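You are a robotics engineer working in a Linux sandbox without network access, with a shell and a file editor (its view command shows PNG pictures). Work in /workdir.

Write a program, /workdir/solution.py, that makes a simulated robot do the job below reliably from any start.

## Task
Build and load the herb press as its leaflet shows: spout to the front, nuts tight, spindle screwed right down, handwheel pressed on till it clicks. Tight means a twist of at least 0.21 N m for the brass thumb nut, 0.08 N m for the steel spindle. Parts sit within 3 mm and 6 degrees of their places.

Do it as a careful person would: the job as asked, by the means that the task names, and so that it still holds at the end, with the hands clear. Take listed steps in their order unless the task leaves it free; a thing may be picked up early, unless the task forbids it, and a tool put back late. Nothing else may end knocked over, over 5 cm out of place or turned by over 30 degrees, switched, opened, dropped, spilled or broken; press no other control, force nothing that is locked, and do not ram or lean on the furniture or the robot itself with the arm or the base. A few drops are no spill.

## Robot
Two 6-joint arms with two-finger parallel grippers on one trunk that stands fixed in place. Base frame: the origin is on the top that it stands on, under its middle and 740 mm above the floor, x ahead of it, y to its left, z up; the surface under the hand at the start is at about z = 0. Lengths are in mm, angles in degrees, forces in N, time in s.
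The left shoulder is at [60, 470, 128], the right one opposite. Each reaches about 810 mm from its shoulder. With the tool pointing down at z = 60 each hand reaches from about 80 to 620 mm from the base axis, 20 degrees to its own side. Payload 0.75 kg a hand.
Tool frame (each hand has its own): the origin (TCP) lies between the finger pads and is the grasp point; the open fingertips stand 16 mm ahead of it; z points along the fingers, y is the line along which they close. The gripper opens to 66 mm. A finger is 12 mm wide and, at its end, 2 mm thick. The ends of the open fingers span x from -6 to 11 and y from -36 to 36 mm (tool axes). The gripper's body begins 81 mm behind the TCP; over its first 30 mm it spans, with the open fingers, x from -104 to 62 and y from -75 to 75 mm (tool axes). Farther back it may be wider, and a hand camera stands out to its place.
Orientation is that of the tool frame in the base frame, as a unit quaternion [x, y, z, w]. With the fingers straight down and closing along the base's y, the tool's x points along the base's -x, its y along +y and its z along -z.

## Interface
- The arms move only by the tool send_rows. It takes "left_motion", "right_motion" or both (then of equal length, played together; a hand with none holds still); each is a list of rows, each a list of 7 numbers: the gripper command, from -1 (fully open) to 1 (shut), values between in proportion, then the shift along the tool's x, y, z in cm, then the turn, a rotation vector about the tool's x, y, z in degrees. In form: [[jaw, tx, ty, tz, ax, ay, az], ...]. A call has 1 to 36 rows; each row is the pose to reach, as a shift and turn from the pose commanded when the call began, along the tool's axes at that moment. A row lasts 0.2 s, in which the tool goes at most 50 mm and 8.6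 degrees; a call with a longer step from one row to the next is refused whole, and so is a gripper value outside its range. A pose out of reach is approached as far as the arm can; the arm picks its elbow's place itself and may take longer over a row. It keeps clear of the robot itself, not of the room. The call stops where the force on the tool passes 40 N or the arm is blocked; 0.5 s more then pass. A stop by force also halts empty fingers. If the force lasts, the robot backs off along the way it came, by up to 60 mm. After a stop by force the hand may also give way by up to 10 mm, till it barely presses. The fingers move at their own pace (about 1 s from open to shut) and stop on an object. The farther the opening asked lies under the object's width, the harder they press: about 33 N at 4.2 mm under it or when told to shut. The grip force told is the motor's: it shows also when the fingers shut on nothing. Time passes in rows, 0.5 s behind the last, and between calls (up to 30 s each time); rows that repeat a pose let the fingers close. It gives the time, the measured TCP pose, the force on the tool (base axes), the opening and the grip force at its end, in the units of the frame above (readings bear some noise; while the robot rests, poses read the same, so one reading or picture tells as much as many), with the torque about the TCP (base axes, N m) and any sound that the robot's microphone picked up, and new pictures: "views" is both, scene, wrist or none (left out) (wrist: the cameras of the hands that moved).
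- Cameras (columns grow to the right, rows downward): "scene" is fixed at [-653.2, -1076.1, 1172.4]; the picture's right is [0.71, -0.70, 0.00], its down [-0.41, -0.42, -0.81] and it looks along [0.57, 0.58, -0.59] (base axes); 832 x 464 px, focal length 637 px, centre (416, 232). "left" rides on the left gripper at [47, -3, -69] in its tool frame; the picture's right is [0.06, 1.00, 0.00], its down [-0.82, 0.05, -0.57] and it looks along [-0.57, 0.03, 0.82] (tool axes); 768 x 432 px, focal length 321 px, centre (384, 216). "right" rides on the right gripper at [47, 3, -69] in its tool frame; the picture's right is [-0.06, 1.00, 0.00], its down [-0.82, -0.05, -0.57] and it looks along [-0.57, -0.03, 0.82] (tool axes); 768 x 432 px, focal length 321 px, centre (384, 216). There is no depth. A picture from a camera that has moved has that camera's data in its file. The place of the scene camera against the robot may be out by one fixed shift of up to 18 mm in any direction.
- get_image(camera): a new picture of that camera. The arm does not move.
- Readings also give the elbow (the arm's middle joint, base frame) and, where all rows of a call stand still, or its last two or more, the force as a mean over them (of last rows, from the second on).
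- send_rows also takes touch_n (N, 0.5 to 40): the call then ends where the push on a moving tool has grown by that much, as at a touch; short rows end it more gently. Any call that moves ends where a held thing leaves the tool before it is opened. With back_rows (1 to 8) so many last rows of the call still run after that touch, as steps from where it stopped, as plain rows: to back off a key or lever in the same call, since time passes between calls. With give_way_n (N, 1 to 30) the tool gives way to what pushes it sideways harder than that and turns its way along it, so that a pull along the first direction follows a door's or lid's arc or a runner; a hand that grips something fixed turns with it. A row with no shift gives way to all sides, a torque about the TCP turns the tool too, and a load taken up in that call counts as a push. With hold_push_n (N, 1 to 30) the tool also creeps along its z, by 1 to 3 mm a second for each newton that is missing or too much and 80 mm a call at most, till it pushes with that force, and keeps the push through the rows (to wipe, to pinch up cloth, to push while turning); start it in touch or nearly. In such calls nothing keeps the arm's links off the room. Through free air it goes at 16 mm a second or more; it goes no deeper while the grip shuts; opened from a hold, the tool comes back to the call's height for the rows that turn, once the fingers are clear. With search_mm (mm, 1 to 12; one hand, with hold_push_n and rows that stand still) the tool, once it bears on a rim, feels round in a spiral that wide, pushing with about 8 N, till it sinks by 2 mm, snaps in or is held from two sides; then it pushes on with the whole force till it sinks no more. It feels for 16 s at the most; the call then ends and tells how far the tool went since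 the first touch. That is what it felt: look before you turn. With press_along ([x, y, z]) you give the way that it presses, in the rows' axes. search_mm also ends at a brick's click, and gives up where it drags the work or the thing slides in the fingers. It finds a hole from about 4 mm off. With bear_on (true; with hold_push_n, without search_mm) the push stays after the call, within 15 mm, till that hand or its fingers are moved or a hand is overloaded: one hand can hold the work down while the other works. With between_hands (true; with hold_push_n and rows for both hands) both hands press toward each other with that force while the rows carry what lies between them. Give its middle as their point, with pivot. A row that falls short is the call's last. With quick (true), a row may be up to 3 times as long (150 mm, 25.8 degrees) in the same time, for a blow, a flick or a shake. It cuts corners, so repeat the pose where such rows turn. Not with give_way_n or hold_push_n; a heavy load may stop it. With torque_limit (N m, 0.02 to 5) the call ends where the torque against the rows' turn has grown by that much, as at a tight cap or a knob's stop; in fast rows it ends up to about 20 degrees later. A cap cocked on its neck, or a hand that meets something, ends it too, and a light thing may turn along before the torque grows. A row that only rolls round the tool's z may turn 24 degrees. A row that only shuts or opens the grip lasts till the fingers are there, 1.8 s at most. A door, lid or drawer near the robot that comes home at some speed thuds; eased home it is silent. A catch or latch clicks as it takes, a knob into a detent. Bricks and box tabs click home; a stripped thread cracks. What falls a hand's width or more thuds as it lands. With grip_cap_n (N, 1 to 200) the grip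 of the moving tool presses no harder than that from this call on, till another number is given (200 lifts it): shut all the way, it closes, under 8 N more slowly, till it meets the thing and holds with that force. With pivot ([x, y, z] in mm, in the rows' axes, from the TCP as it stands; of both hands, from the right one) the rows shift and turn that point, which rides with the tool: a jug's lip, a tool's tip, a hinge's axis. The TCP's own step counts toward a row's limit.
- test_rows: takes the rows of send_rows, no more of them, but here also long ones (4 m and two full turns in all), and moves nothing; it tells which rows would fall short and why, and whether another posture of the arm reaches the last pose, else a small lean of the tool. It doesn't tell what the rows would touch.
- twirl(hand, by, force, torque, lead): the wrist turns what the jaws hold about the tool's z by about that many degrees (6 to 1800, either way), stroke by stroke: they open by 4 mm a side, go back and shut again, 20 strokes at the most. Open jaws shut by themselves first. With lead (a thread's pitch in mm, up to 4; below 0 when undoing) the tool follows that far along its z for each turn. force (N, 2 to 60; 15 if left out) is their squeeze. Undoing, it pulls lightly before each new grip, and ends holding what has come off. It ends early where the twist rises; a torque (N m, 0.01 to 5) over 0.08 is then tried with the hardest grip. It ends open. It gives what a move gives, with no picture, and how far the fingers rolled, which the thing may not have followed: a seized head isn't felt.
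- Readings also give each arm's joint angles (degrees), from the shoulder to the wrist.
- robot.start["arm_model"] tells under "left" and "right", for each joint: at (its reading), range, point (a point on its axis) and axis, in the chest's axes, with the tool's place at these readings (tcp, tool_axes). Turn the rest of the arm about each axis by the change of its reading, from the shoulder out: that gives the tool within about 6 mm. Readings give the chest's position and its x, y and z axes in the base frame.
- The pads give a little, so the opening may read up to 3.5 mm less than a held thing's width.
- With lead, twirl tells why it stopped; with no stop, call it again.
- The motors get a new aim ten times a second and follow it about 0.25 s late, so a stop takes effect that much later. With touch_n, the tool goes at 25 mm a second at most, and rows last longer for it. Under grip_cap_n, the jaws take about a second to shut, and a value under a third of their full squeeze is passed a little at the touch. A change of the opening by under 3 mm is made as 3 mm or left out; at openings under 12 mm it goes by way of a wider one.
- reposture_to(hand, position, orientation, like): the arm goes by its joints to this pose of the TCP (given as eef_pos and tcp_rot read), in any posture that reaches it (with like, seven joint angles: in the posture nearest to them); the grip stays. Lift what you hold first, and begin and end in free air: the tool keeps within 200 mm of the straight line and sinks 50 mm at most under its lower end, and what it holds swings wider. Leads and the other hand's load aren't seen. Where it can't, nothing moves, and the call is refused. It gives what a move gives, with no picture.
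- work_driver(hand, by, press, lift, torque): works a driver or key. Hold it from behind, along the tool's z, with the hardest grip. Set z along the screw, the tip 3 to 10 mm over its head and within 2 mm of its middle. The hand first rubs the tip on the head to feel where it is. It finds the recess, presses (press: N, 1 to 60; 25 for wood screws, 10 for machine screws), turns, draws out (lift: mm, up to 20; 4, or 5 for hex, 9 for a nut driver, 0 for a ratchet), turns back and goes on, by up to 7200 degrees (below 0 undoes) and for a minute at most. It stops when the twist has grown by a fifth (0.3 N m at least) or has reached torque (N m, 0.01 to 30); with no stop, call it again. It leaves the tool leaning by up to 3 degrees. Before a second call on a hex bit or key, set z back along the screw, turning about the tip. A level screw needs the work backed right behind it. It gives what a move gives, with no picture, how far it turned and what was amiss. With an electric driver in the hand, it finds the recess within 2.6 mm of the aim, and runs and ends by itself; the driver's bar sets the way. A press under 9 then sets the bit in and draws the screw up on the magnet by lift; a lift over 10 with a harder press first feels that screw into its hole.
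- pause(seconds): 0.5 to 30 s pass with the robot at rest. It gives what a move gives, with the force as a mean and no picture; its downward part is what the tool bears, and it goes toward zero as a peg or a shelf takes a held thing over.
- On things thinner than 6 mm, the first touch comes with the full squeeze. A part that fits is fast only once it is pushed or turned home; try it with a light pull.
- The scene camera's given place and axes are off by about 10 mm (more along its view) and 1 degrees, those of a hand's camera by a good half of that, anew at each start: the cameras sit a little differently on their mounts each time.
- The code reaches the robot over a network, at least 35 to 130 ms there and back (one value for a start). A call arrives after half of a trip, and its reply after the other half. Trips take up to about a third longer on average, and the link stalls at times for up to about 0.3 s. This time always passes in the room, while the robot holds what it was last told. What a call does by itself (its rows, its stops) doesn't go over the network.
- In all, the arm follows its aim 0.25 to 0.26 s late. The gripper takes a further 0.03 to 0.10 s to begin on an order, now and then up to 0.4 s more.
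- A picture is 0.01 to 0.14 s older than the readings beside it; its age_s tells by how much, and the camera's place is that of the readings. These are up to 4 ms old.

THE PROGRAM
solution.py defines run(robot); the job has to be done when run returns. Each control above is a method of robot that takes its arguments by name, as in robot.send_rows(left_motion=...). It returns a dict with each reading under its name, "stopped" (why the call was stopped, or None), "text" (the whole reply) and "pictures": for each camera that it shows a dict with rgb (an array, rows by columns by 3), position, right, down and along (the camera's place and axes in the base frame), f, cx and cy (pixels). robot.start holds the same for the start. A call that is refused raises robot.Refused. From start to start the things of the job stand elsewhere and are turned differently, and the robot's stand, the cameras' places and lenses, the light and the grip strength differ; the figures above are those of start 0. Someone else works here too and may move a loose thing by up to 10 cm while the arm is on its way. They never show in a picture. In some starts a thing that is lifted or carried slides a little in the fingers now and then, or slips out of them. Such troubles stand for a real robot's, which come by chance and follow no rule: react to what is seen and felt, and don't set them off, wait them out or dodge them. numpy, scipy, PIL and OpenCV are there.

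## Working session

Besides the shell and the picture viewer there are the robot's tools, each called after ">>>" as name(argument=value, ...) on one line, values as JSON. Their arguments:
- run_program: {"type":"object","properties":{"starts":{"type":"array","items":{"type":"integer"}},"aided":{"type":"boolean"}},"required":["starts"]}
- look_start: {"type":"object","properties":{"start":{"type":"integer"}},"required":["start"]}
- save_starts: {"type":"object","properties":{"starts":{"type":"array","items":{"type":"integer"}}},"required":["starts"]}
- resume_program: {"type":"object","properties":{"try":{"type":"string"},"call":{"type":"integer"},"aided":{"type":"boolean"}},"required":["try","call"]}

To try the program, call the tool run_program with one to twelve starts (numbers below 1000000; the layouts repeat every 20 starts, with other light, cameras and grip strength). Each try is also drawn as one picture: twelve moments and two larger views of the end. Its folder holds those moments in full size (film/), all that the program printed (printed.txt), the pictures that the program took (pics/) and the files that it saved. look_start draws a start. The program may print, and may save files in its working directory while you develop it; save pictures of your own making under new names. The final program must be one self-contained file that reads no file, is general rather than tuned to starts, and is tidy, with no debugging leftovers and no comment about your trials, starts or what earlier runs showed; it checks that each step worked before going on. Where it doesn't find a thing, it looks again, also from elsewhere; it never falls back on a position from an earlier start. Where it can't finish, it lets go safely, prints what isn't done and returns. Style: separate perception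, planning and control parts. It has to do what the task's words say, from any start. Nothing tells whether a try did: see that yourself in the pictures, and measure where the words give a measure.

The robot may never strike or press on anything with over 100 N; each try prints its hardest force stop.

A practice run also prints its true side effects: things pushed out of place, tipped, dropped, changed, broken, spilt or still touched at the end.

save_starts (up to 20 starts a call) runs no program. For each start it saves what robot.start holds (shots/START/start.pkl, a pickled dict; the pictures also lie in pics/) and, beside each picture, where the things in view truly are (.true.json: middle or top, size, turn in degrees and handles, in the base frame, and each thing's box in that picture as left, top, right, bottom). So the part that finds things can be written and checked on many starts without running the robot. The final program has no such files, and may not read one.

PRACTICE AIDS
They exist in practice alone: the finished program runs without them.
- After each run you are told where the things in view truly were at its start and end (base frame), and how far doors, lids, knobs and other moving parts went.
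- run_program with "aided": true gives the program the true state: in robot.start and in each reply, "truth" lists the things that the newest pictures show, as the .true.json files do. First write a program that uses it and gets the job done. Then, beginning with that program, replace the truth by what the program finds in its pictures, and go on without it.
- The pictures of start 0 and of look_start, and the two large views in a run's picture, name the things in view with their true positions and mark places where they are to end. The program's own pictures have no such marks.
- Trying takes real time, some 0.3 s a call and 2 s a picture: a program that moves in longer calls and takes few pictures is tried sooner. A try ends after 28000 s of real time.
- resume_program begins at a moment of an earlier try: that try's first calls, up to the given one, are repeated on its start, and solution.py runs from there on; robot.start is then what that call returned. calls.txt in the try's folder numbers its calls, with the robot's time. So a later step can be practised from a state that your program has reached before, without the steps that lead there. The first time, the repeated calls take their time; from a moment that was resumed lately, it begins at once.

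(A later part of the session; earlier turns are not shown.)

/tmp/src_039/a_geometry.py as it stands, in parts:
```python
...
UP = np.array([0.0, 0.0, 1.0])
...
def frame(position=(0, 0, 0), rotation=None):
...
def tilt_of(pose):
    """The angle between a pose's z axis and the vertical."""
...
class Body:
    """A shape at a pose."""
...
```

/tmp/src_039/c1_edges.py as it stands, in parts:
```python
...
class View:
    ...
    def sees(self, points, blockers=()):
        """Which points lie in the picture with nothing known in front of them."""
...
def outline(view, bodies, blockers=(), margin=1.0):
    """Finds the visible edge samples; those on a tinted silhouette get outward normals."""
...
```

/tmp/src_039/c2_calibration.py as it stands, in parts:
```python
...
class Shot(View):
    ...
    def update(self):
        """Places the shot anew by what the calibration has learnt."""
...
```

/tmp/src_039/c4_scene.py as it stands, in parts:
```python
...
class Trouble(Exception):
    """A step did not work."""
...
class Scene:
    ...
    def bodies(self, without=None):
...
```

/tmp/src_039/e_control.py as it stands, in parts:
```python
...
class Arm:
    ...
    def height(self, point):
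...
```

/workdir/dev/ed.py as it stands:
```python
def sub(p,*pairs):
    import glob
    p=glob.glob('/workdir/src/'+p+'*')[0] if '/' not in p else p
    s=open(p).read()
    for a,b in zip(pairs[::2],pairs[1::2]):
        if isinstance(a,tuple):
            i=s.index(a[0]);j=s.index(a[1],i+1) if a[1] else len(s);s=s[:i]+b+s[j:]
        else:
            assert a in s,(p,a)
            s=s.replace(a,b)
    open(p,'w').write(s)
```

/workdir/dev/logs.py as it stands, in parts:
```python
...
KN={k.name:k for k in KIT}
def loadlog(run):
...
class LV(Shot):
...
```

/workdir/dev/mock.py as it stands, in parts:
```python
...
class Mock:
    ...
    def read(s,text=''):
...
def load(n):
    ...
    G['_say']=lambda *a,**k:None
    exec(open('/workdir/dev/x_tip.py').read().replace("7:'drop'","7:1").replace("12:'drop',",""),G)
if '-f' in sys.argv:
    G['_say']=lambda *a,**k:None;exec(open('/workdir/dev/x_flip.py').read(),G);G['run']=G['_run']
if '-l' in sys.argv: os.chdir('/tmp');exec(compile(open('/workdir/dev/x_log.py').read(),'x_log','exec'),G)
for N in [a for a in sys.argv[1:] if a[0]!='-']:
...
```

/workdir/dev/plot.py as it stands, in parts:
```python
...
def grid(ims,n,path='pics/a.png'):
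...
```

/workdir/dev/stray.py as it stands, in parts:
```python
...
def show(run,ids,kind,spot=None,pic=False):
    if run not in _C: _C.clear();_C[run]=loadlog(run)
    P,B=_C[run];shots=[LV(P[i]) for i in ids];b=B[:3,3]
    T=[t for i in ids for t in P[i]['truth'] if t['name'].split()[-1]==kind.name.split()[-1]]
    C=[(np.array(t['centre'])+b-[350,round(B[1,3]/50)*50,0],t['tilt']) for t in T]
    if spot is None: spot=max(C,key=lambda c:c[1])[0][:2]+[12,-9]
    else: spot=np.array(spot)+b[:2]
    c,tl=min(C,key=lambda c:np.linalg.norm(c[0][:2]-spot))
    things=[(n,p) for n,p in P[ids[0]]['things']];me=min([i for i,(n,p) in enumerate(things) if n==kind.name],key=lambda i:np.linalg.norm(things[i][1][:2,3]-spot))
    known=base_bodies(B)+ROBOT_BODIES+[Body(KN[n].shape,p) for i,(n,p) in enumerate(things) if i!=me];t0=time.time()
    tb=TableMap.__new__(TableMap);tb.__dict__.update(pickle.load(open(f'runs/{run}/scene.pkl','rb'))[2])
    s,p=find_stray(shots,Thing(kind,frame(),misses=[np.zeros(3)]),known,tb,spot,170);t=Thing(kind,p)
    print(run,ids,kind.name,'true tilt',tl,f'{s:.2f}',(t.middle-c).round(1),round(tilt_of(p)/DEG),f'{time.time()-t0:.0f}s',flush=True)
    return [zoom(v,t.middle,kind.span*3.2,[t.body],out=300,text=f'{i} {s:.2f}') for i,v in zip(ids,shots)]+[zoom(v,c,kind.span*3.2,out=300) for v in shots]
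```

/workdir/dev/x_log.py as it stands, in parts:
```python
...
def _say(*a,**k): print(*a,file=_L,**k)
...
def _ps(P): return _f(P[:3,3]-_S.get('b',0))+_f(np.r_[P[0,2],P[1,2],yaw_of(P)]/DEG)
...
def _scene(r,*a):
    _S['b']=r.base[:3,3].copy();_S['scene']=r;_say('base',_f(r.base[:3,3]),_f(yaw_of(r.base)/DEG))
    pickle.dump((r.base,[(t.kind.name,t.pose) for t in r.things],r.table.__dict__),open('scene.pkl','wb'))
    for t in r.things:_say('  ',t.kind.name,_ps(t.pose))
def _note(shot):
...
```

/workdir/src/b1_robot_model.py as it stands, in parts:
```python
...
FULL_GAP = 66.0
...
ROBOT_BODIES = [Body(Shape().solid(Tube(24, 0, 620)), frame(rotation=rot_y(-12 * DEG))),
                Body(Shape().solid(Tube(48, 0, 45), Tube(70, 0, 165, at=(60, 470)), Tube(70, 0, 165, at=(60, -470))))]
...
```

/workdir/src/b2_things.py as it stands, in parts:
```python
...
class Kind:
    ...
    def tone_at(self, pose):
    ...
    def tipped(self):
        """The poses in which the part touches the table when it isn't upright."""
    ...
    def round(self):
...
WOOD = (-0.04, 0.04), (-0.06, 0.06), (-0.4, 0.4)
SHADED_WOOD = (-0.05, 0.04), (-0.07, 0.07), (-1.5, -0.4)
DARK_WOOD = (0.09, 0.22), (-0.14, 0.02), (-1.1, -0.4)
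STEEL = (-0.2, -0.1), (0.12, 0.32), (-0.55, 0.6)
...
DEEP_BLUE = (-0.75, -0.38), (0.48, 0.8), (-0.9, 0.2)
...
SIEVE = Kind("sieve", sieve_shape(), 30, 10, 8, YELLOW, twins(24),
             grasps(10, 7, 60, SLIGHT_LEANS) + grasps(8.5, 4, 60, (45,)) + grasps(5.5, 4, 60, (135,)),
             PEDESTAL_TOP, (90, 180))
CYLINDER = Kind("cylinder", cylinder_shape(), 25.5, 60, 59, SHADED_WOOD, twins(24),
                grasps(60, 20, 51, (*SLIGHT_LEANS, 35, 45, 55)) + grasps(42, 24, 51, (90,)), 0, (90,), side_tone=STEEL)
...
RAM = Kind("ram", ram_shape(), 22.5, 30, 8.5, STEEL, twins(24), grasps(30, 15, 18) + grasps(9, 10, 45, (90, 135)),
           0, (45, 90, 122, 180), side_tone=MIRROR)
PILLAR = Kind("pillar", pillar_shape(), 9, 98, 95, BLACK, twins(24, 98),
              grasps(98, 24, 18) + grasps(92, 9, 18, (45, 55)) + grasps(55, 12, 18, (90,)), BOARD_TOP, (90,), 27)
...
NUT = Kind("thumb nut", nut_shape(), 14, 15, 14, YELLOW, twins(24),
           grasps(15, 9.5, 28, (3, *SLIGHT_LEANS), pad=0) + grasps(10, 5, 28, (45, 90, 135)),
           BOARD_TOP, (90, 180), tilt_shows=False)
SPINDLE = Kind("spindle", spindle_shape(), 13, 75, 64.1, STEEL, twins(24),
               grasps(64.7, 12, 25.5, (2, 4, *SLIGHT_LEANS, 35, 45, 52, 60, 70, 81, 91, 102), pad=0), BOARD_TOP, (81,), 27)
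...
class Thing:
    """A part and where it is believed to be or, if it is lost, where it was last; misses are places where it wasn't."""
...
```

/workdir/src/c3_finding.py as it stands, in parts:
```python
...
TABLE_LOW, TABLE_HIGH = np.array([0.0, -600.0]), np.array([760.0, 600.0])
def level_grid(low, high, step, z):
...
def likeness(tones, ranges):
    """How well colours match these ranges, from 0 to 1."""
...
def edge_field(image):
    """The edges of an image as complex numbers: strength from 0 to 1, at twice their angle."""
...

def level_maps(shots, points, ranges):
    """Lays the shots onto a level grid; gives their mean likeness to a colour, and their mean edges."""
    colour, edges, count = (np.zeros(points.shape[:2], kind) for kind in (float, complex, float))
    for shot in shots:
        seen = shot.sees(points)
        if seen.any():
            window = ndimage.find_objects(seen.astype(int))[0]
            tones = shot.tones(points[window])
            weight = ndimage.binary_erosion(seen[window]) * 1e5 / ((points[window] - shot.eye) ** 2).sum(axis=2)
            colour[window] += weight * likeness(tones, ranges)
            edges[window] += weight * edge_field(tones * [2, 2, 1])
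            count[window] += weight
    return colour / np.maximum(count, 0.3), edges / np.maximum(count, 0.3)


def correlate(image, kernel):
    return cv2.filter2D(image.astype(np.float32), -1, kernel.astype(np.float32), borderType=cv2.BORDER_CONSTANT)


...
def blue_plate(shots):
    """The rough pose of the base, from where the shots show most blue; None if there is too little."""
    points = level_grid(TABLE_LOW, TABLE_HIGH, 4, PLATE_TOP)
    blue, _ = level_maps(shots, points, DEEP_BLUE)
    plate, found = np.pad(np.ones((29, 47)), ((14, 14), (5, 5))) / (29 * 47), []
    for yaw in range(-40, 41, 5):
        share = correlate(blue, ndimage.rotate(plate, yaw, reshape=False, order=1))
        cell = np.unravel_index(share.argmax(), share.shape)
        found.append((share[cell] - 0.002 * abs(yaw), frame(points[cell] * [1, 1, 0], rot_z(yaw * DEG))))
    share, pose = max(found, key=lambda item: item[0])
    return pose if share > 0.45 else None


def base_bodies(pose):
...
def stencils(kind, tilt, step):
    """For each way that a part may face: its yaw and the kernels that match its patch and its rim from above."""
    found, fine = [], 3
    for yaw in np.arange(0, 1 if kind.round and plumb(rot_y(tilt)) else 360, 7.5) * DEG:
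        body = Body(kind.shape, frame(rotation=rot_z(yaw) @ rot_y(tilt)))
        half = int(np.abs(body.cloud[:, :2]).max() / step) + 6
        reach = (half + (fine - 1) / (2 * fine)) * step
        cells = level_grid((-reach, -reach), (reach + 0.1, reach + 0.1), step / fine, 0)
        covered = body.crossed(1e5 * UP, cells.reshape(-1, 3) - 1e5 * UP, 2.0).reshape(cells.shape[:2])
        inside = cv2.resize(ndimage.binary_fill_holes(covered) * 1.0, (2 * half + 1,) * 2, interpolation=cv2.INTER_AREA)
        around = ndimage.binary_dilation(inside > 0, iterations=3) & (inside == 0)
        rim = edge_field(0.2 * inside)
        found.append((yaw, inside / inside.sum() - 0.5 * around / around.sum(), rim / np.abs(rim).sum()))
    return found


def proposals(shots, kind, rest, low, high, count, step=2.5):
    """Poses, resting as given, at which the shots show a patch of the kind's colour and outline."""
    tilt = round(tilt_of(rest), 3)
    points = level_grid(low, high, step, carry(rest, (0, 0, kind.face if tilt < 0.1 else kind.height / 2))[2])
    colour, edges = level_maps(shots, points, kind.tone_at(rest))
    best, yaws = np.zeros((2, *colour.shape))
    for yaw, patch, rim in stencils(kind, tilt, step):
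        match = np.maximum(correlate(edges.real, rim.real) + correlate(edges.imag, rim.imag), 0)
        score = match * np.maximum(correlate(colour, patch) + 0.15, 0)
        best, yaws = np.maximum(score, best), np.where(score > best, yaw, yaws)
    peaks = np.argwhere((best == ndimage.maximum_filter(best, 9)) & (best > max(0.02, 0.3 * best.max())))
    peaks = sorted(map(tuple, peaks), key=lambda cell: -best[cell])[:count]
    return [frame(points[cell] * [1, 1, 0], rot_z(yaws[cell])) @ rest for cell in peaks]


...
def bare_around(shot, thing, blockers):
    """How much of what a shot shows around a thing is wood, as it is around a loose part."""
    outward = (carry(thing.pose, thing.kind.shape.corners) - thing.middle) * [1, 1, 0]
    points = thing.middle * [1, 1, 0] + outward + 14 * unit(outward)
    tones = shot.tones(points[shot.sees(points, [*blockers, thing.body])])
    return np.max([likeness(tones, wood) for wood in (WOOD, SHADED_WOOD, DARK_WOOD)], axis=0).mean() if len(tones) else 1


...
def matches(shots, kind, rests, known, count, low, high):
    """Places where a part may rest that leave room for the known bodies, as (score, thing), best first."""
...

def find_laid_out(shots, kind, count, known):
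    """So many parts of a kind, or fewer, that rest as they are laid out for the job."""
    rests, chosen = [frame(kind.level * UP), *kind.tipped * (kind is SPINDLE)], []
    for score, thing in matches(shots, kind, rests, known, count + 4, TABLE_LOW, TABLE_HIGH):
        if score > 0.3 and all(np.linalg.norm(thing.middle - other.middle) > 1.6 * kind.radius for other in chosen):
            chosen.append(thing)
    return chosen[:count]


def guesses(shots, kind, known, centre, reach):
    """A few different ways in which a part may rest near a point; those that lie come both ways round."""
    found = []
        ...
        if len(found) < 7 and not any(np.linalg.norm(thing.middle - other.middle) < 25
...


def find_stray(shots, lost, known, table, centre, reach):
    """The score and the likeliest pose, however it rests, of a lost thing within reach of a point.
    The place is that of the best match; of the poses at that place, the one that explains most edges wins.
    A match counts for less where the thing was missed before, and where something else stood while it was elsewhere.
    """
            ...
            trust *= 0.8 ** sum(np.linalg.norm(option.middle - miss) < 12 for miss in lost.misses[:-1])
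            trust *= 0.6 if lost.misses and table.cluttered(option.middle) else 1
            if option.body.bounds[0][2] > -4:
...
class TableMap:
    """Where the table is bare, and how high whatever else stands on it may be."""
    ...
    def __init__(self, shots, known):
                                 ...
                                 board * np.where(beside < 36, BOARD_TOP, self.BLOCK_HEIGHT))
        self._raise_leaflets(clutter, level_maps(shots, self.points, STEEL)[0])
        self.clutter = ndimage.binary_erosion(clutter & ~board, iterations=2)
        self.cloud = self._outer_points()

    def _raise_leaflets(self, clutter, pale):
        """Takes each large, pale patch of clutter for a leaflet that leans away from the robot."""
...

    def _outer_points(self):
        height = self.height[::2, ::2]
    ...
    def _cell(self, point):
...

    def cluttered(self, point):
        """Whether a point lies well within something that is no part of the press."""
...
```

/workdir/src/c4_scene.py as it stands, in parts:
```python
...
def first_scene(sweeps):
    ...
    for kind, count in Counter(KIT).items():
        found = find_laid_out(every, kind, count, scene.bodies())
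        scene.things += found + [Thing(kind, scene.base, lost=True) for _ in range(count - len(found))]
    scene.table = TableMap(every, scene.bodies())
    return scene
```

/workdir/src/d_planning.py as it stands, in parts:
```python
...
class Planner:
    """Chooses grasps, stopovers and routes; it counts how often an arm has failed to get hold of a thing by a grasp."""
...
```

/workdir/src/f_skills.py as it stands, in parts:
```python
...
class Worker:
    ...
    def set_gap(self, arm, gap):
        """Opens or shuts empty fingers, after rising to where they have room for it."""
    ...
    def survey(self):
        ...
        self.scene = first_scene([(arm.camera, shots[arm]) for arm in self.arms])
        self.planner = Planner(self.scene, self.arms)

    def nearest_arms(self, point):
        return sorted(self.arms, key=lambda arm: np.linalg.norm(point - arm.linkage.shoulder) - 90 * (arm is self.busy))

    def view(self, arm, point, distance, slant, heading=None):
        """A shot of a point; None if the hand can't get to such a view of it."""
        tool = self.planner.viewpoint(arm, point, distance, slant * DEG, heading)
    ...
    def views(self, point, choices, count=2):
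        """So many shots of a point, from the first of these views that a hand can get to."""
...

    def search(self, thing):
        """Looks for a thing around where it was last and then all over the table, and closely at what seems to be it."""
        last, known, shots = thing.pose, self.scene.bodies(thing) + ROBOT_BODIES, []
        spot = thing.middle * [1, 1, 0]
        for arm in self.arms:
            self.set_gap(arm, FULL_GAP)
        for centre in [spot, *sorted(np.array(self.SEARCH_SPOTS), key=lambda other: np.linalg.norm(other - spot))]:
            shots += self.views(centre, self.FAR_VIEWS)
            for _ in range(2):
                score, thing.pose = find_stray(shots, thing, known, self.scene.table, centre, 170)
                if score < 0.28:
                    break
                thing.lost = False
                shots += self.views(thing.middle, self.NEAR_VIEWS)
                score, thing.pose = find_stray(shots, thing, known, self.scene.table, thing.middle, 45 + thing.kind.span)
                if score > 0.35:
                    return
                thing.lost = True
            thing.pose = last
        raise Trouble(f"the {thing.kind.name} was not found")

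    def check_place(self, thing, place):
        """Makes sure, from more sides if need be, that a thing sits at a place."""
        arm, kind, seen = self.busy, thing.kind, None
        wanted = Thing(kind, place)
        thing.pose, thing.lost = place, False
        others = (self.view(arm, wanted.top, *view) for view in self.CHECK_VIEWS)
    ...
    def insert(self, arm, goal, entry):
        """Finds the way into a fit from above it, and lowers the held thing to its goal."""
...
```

View /workdir/pics/a.png

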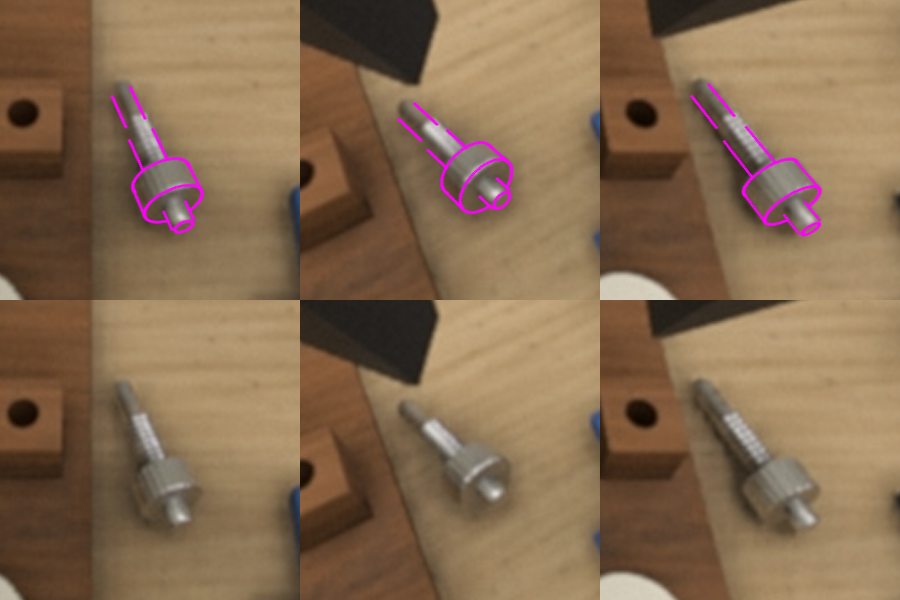

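```bash
cd /workdir && python3 - <<'EOF'
import sys;sys.path.insert(0,'dev')
from ed import sub
sub('c3',('def level_maps(','def correlate'),'''def woodiness(tones):
    return np.max([likeness(tones, wood) for wood in (WOOD, SHADED_WOOD, DARK_WOOD)], axis=0)


def level_maps(shots, points, ranges):
    """Lays the shots onto a level grid; gives their mean likeness to a colour and to wood, and their mean edges."""
    colour, wood, edges, count = (np.zeros(points.shape[:2], kind) for kind in (float, float, complex, float))
    for shot in shots:
        seen = shot.sees(points)
        if seen.any():
            window = ndimage.find_objects(seen.astype(int))[0]
            tones = shot.tones(points[window])
            weight = ndimage.binary_erosion(seen[window]) * 1e5 / ((points[window] - shot.eye) ** 2).sum(axis=2)
            colour[window] += weight * likeness(tones, ranges)
            wood[window] += weight * woodiness(tones)
            edges[window] += weight * edge_field(tones * [2, 2, 1])
            count[window] += weight
    return [layer / np.maximum(count, 0.3) for layer in (colour, wood, edges)]


''','blue, _ = level_maps(shots, points, DEEP_BLUE)','blue = level_maps(shots, points, DEEP_BLUE)[0]',
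'    colour, edges = level_maps(shots, points, kind.tone_at(rest))','    colour, wood, edges = level_maps(shots, points, kind.tone_at(rest))',
'''    peaks = np.argwhere((best == ndimage.maximum_filter(best, 9)) & (best > max(0.02, 0.3 * best.max())))''',
'''    best *= np.minimum(0.25 + 2 * ndimage.uniform_filter(wood, int(2 * (kind.span + 15) / step)), 1)
    peaks = np.argwhere((best == ndimage.maximum_filter(best, 9)) & (best > max(0.01, 0.3 * best.max())))''',
'''"""Poses, resting as given, at which the shots show a patch of the kind's colour and outline."""''','''"""Poses, resting as given, at which the shots show a patch of the kind's colour and outline amid wood."""''',
'return np.max([likeness(tones, wood) for wood in (WOOD, SHADED_WOOD, DARK_WOOD)], axis=0).mean() if len(tones) else 1','return woodiness(tones).mean() if len(tones) else 1',
('def find_laid_out','def guesses'),'''def find_laid_out(shots, kind, count, known):
    """So many parts of a kind that rest as they are laid out for the job; doubtful ones count as lost."""
    rests, chosen = [frame(kind.level * UP), *kind.tipped * (kind is SPINDLE)], []
    for score, thing in matches(shots, kind, rests, known, count + 4, TABLE_LOW, TABLE_HIGH):
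        if all(np.linalg.norm(thing.middle - other.middle) > 1.6 * kind.radius for other in chosen):
            chosen.append(Thing(kind, thing.pose, lost=score < 0.34))
    anywhere = frame((*(TABLE_LOW + TABLE_HIGH) / 2, 0))
    return (chosen + [Thing(kind, anywhere, lost=True) for _ in range(count)])[:count]


''','and where something else stood while it was elsewhere.','and on a leaflet, which shows such things too.',
'trust *= 0.6 if lost.misses and table.cluttered(option.middle) else 1','trust *= 0.5 if table.leaflet_at(option.middle) else 1',
'''        self._raise_leaflets(clutter, level_maps(shots, self.points, STEEL)[0])
        self.clutter = ndimage.binary_erosion(clutter & ~board, iterations=2)
''','''        self.leaflets = self._find_leaflets(clutter, level_maps(shots, self.points, STEEL)[0])
        run = (np.cumsum(self.leaflets, axis=0)[self.leaflets] + 1) * self.STEP
        self.height[self.leaflets] = np.minimum(self.LEAFLET_SLOPE * run, self.LEAFLET_HEIGHT)
''',('    def _raise_leaflets','    def _outer_points'),'''    def _find_leaflets(self, clutter, pale):
        """The large, pale patches of clutter: leaflets that lean away from the robot."""
        labels, count = ndimage.label(clutter)
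        found = [label for label in range(1, count + 1)
                 if (labels == label).any(axis=1).sum() * self.STEP > 130 and pale[labels == label].mean() > 0.3]
        return ndimage.binary_dilation(np.isin(labels, found))

''',('    def cluttered',None),'''    def leaflet_at(self, point):
        return self.leaflets[self._cell(point)] and self.height[self._cell(point)] > 35
''')
sub('c4','''        found = find_laid_out(every, kind, count, scene.bodies())
        scene.things += found + [Thing(kind, scene.base, lost=True) for _ in range(count - len(found))]
''','''        scene.things += find_laid_out(every, kind, count, scene.bodies())
''')
sub('f_','''        self.planner = Planner(self.scene, self.arms)
''','''        self.planner = Planner(self.scene, self.arms)
        for thing in self.scene.things:
            if thing.lost:
                with contextlib.suppress(Trouble):
                    self.search(thing)
                self.scene.table = TableMap(sum(shots.values(), []), self.scene.bodies())
''',('    def search(self, thing):','    def check_place'),'''    def search(self, thing):
        """Looks for a thing around where it was last and then all over the table, and closely at what seems to be it."""
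        known, table = self.scene.bodies(thing) + ROBOT_BODIES, self.scene.table
        best, likeliest, shots = 0.0, thing.pose, []
        spot = thing.middle * [1, 1, 0]
        for arm in self.arms:
            self.set_gap(arm, FULL_GAP)
        for centre in [spot, *sorted(np.array(self.SEARCH_SPOTS), key=lambda other: np.linalg.norm(other - spot))]:
            shots += self.views(centre, self.FAR_VIEWS)
            for _ in range(2):
                score, thing.pose = find_stray(shots, thing, known, table, centre, 170)
                if score < 0.26:
                    break
                thing.lost = False
                shots += self.views(thing.middle, self.NEAR_VIEWS)
                score, thing.pose = find_stray(shots, thing, known, table, thing.middle, 45 + thing.kind.span)
                if score > 0.35:
                    return
                thing.lost = True
                if score > best:
                    best, likeliest = score, thing.pose
        thing.pose, thing.lost = likeliest, best < 0.26
        if thing.lost:
            raise Trouble(f"the {thing.kind.name} was not found")

''')
sub('dev/x_log.py',"for t in r.things:_say('  ',t.kind.name,_ps(t.pose))","for t in r.things:_say('  ',t.kind.name,_ps(t.pose),'None' if t.lost else '')")
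EOF
export OMP_NUM_THREADS=1; (timeout 550 python3 dev/det3.py 037_start4 037_start5 039_start13 039_start6 038_start15 )& timeout 550 python3 dev/det3.py 032_start3 032_start7 034_start21 034_start28 038_start2; wait
```

```text
032_start3 | pan 0.65/1 | cros 0.71/0 | cyli 0.49/1 | siev 0.63/1 | hand 0.61/1 | bag 0.79/1,0.78/0 | divi 0.79/0 | ram 0.48/1,0.25/788 | pill 0.72/1,0.72/1,0.09/341 | nut 0.63/1,0.63/1 | spin 0.47/2,0.29/733
037_start4 | pan 0.66/1 | cros 0.74/1 | cyli 0.47/1 | siev 0.62/0 | hand 0.57/1 | bag 0.80/1,0.79/0 | divi 0.80/0 | ram 0.57/0,0.24/601 | pill 0.66/1,0.65/1,0.15/288 | nut 0.63/1,0.60/1 | spin 0.24/322,0.22/409
037_start5 | pan 0.63/0 | cros 0.73/1 | cyli 0.47/1 | siev 0.65/0 | hand 0.61/1 | bag 0.80/0,0.78/1 | divi 0.77/1 | ram 0.53/1,0.21/773 | pill 0.73/1,0.71/0,0.13/304 | nut 0.70/1,0.67/1 | spin 0.51/1,0.28/774
032_start7 | pan 0.54/1 | cros 0.73/0 | cyli 0.37/1 | siev 0.63/1 | hand 0.58/1 | bag 0.77/0,0.75/1 | divi 0.81/1 | ram 0.43/1,0.15/366 | pill 0.70/1,0.69/1,0.09/358 | nut 0.65/1,0.64/1 | spin 0.50/1,0.28/343
034_start21 | pan 0.64/1 | cros 0.64/0 | cyli 0.46/0 | siev 0.55/1 | hand 0.59/1 | bag 0.78/1,0.77/1 | divi 0.79/1 | ram 0.48/1,0.25/510 | pill 0.64/2,0.62/1,0.10/640 | nut 0.64/1,0.61/1 | spin 0.45/1,0.23/238
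039_start13 | pan 0.65/2 | cros 0.73/1 | cyli 0.52/0 | siev 0.66/0 | hand 0.61/1 | bag 0.79/1,0.79/1 | divi 0.78/1 | ram 0.51/2,0.22/129 | pill 0.70/1,0.69/0,0.20/543 | nut 0.68/1,0.67/1 | spin 0.43/2,0.29/175
034_start28 | pan 0.60/1 | cros 0.66/1 | cyli 0.47/0 | siev 0.58/0 | hand 0.58/2 | bag 0.76/1,0.75/1 | divi 0.76/1 | ram 0.47/1,0.17/762 | pill 0.67/2,0.66/1,0.18/495 | nut 0.64/1,0.59/1 | spin 0.49/1,0.23/194
039_start6 | pan 0.61/1 | cros 0.73/1 | cyli 0.41/0 | siev 0.68/1 | hand 0.65/1 | bag 0.78/1,0.75/0 | divi 0.78/1 | ram 0.64/1,0.06/367 | pill 0.76/0,0.73/0,0.20/102 | nut 0.69/1,0.69/1 | spin 0.54/1,0.30/331
038_start2 | pan 0.64/0 | cros 0.75/0 | cyli 0.38/0 | siev 0.54/0 | hand 0.57/1 | bag 0.80/2,0.80/1 | divi 0.77/1 | ram 0.60/1,0.16/596 | pill 0.64/1,0.62/2,0.16/274 | nut 0.61/1,0.60/1 | spin 0.46/1,0.21/192
038_start15 | pan 0.55/1 | cros 0.76/0 | cyli 0.47/0 | siev 0.68/1 | hand 0.61/0 | bag 0.77/1,0.74/1 | divi 0.83/0 | ram 0.46/1,0.18/127 | pill 0.73/0,0.72/0,0.09/685 | nut 0.69/1,0.68/1 | spin 0.52/1,0.25/419
```

```bash
cd /workdir && cat > /tmp/t.py <<'EOF'
import sys;sys.path.insert(0,'dev')
from logs import *
P,B=loadlog('037_start4');shots=[LV(p) for p in P[:18]];_,T,_=pickle.load(open('runs/037_start4/scene.pkl','rb'))
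c=np.array([425,103,11.])+B[:3,3]-[350,-50,0];rest=SPINDLE.tipped[0];kind=SPINDLE;step=2.5
points=level_grid(TABLE_LOW,TABLE_HIGH,step,11);colour,wood,edges=level_maps(shots,points,STEEL);best=0*colour
for yaw,patch,rim in stencils(kind,round(tilt_of(rest),3),step):
    m=np.maximum(correlate(edges.real,rim.real)+correlate(edges.imag,rim.imag),0);best=np.maximum(best,m*np.maximum(correlate(colour,patch)+.15,0))
w=np.minimum(0.25+2*ndimage.uniform_filter(wood,int(2*(kind.span+15)/step)),1);best*=w
pk=np.argwhere((best==ndimage.maximum_filter(best,9))&(best>.02));pk=sorted(map(tuple,pk),key=lambda c:-best[c])
print([(points[p][:2].round().tolist(),round(best[p],3),round(w[p],2)) for p in pk[:22]])
g=lambda a:cv2.cvtColor((np.clip(a,0,1)*255).astype('u1'),cv2.COLOR_GRAY2BGR)[::-1,::-1]
grid([g(colour),g(np.abs(edges)),g(wood),g(best*5)],2)
EOF
python3 /tmp/t.py
```

```text
[([522.0, 595.0], np.float64(0.379), np.float64(1.0)), ([522.0, 495.0], np.float64(0.376), np.float64(1.0)), ([522.0, 462.0], np.float64(0.371), np.float64(1.0)), ([522.0, 522.0], np.float64(0.364), np.float64(1.0)), ([522.0, 558.0], np.float64(0.351), np.float64(1.0)), ([545.0, -82.0], np.float64(0.323), np.float64(1.0)), ([545.0, -45.0], np.float64(0.3), np.float64(1.0)), ([545.0, -28.0], np.float64(0.3), np.float64(1.0)), ([460.0, 112.0], np.float64(0.295), np.float64(1.0)), ([362.0, -532.0], np.float64(0.263), np.float64(1.0)), ([368.0, -548.0], np.float64(0.25), np.float64(1.0)), ([540.0, 40.0], np.float64(0.241), np.float64(1.0)), ([538.0, 75.0], np.float64(0.237), np.float64(1.0)), ([545.0, -135.0], np.float64(0.237), np.float64(1.0)), ([545.0, -208.0], np.float64(0.231), np.float64(1.0)), ([538.0, 120.0], np.float64(0.224), np.float64(1.0)), ([515.0, 408.0], np.float64(0.219), np.float64(1.0)), ([448.0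, -535.0], np.float64(0.209), np.float64(1.0)), ([455.0, 445.0], np.float64(0.205), np.float64(1.0)), ([338.0, 445.0], np.float64(0.204), np.float64(1.0)), ([540.0, 20.0], np.float64(0.204), np.float64(1.0)), ([550.0, -238.0], np.float64(0.203), np.float64(1.0))]
```

View /workdir/pics/a.png

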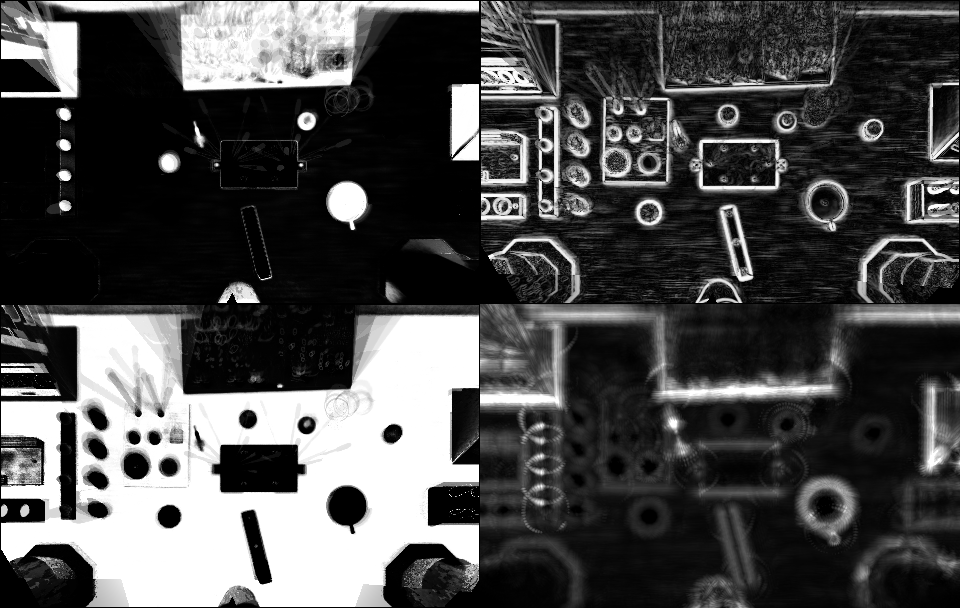

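```bash
cd /workdir && python3 - <<'EOF'
import sys;sys.path.insert(0,'dev')
from ed import sub
old=open('/tmp/src_039/c3_finding.py').read()
sub('c3',('def woodiness(','def correlate'),old[old.index('def level_maps('):old.index('def correlate')],
'    colour, wood, edges = level_maps(','    colour, edges = level_maps(',
'''    best *= np.minimum(0.25 + 2 * ndimage.uniform_filter(wood, int(2 * (kind.span + 15) / step)), 1)
''','',' and outline amid wood.',' and outline.',
'return woodiness(tones).mean() if len(tones) else 1','return np.max([likeness(tones, wood) for wood in (WOOD, SHADED_WOOD, DARK_WOOD)], axis=0).mean() if len(tones) else 1',
'the kernels that match its patch and its rim from above','the kernels that match its patch, surround and rim from above',
'inside / inside.sum() - 0.5 * around / around.sum(), rim','inside / inside.sum(), around / around.sum(), rim',
'for yaw, patch, rim in stencils','for yaw, patch, around, rim in stencils',
'score = match * np.maximum(correlate(colour, patch) + 0.15, 0)','score = match * (correlate(colour, patch) + 0.12) * (1 - 0.9 * correlate(colour, around)) ** 2','max(0.01, 0.3 * best.max())','max(0.015, 0.3 * best.max())')
EOF
cat > /tmp/t.py <<'EOF'
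import sys;sys.path.insert(0,'dev')
from stray import *
show('035_start1',(34,35),CYLINDER,(-209,250));show('035_start1',(52,54),CYLINDER,(-209,250));show('035_start6',(52,53),CYLINDER,(-30,-375));show('035_start6',(33,34),SIEVE,(30,113))
show('034_start21',(46,47),RAM,(106,-22));show('034_start21',(70,71),SIEVE,(-44,307));show('034_start28',(64,65),SPINDLE,(41,115))
for ids in ((22,23),(55,56),(67,68)): show('036_start15',ids,RAM)
show('036_start2',(25,26),NUT);show('039_start13',(126,127),SPINDLE);show('036_start15',(100,101),PILLAR)
EOF
python3 - <<'EOF'
import sys;sys.path.insert(0,'/workdir/dev')
from ed import sub
sub('/workdir/dev/stray.py',"tb=TableMap.__new__(TableMap);tb.__dict__.update(pickle.load(open(f'runs/{run}/scene.pkl','rb'))[2])","tb=TableMap([LV(p) for p in P[:18]],base_bodies(B)+[Body(KN[n].shape,p) for n,p in pickle.load(open(f'runs/{run}/scene.pkl','rb'))[1]])")
EOF
export OMP_NUM_THREADS=1; (timeout 550 python3 dev/det3.py 037_start4 037_start5 039_start13 039_start6 038_start15 032_start3 032_start7 038_start2 > /tmp/o1)& timeout 550 python3 /tmp/t.py; wait; cat /tmp/o1
```

```text
035_start1 (34, 35) cylinder true tilt 90 0.46 [ 0.9 -0.2  0.4] 90 6s
035_start1 (52, 54) cylinder true tilt 90 0.51 [-0.2 -0.4  0.4] 90 5s
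035_start6 (52, 53) cylinder true tilt 90 0.44 [0.5 0.2 0.4] 90 5s
035_start6 (33, 34) sieve true tilt 16 0.64 [ 0.8 -0.1 -1.1] 16 5s
034_start21 (46, 47) ram true tilt 0 0.63 [-0.2 -0.6  0. ] 0 6s
034_start21 (70, 71) sieve true tilt 0 0.64 [ 0.1 -1.1  0. ] 0 6s
034_start28 (64, 65) spindle true tilt 65 0.48 [-1.1  0.9  1.3] 65 5s
036_start15 (22, 23) ram true tilt 122 0.43 [-0.2  0.6 -0.5] 122 6s
036_start15 (55, 56) ram true tilt 121 0.28 [-132.3  -22.3    3.9] 106 6s
036_start15 (67, 68) ram true tilt 121 0.46 [167.1  51.9  24.8] 90 7s
036_start2 (25, 26) thumb nut true tilt 90 0.42 [-0.7  0.3 -0.4] 90 4s
039_start13 (126, 127) spindle true tilt 81 0.46 [ 154.7 -152.1   37.5] 40 4s
036_start15 (100, 101) pillar true tilt 90 0.76 [ 0.4  0.  -0.2] 90 5s
037_start4 | pan 0.66/1 | cros 0.74/1 | cyli 0.47/1,0.08/764 | siev 0.62/0 | hand 0.57/1 | bag 0.80/1,0.79/0 | divi 0.80/0 | ram 0.57/0,0.24/601 | pill 0.66/1,0.65/1,0.12/320 | nut 0.63/1,0.60/1 | spin 0.31/1,0.24/322
037_start5 | pan 0.63/0 | cros 0.73/1 | cyli 0.47/1 | siev 0.65/0 | hand 0.61/1 | bag 0.80/0,0.78/1 | divi 0.77/1 | ram 0.53/1,0.21/773 | pill 0.73/1,0.71/0,0.11/539 | nut 0.70/1,0.67/1 | spin 0.51/1,0.28/372
039_start13 | pan 0.65/2 | cros 0.73/1 | cyli 0.52/0,0.11/345 | siev 0.66/0 | hand 0.61/1 | bag 0.79/1,0.79/1 | divi 0.78/1 | ram 0.51/2,0.08/582 | pill 0.70/1,0.69/0,0.13/301 | nut 0.68/1,0.67/1 | spin 0.43/2,0.21/303
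039_start6 | pan 0.61/1 | cros 0.73/1 | cyli 0.41/0,0.07/898 | siev 0.68/1 | hand 0.65/1 | bag 0.78/1,0.75/0 | divi 0.78/1 | ram 0.64/1,0.16/631 | pill 0.76/0,0.73/0,0.28/563 | nut 0.69/1,0.69/1 | spin 0.54/1,0.30/331
038_start15 | pan 0.55/1 | cros 0.76/0 | cyli 0.47/0,0.09/563 | siev 0.68/1 | hand 0.61/0 | bag 0.77/1,0.74/1 | divi 0.83/0 | ram 0.46/1,0.24/745 | pill 0.73/0,0.72/0,0.08/399 | nut 0.69/1,0.68/1 | spin 0.52/1,0.25/419
032_start3 | pan 0.65/1 | cros 0.71/0 | cyli 0.49/1 | siev 0.63/1 | hand 0.61/1 | bag 0.79/1,0.78/0 | divi 0.79/0 | ram 0.48/1,0.29/758 | pill 0.72/1,0.72/1,0.17/584 | nut 0.63/1,0.63/1 | spin 0.47/2,0.20/412
032_start7 | pan 0.54/1 | cros 0.73/0 | cyli 0.37/1 | siev 0.63/1 | hand 0.58/1 | bag 0.77/0,0.74/0 | divi 0.81/1 | ram 0.43/1,0.03/499 | pill 0.70/1,0.69/1,0.10/386 | nut 0.65/1,0.64/1 | spin 0.50/1,0.28/343
038_start2 | pan 0.64/0 | cros 0.75/0 | cyli 0.39/1 | siev 0.54/0 | hand 0.57/1 | bag 0.80/2,0.80/1 | divi 0.77/1 | ram 0.60/1,0.26/593 | pill 0.64/1,0.62/2,0.05/498 | nut 0.61/1,0.60/1 | spin 0.46/1,0.21/318
```

```bash
cd /workdir; ls; ls src dev; wc -l src/*; cat dev/an.sh; cat dev/build.py
```

```text
dev
pics
runs
scenes
shots
solution.py
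src
start0
tab.py
dev:
acc.py
aims.py
an.sh
basefit.py
basefit2.py
basefit3.py
basepos.py
build.py
camposes.pkl
camposes2.pkl
chk.py
core.py
crops.py
det.py
det2.py
det3.py
ed.py
fing.py
fr.py
fr2.py
fr3.py
hw.py
kfit.py
kfit2.py
kfit3.py
kin.py
lib0.py
logs.py
mfit.py
mkscenes.py
mock.py
partfit.py
plan.py
plot.py
rs.sh
sag.py
sheet.py
sm.sh
st.py
stray.py
surv.py
t1.py
t2.py
t3.py
t4.py
t5.py
t6.py
t7.py
t8.py
tmap.py
tr.sh
v1.py
var.py
x_collect.py
x_creep.py
x_drop.py
x_flip.py
x_log.py
x_state.py
x_survey.py
x_t.py
x_tip.py

src:
a_geometry.py
b1_robot_model.py
b2_things.py
c1_edges.py
c2_calibration.py
c3_finding.py
c4_scene.py
d_planning.py
e_control.py
f_skills.py
g_job.py
   305 src/a_geometry.py
   108 src/b1_robot_model.py
   251 src/b2_things.py
   224 src/c1_edges.py
   165 src/c2_calibration.py
   293 src/c3_finding.py
   138 src/c4_scene.py
   226 src/d_planning.py
   237 src/e_control.py
   374 src/f_skills.py
    91 src/g_job.py
  2412 total
#!/bin/bash
# an.sh RUN... : short anomalies
for r in "$@"; do echo "--- $r"; /workdir/dev/sm.sh $r 4000 | sed -E "s/ #[0-9]+ align False off \[(-?0\.[0-9]|-?1\.[0-2]) (-?0\.[0-9]|-?1\.[0-2]) [^;]*;//g; s/ CHECKED \[(-?[01]\.?[0-9]? ?){3}\] err\[(-?[01]\.[0-9] ?){3}\] tilt [01]( yaw -?(8[89]|9[01])\.0)?;/ ok;/g; s/==== #([0-9]+) t=[0-9.]+/#\1/; s/ #[0-9]+ p[0-9]+ inside True [0-9]+ \[[^]]*\] (\[[^]]*\])[^;]*;/ in\1;/; s/\[0 0 0.0\]//g; s/ tight True/ T/g; s/0\.([0-9][0-9])/.\1/g" | tr '\n' ' ' | cut -c1-${W:-3500}; echo; done
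import glob,sys
parts=[open(f).read().rstrip('\n') for f in sorted(glob.glob('/workdir/src/*.py'))]
for f in sys.argv[1:]: parts.append(open(f).read().rstrip('\n'))
open('/workdir/solution.py','w').write('\n\n\n'.join(parts)+'\n')
compile(open('/workdir/solution.py').read(),'s','exec')
```

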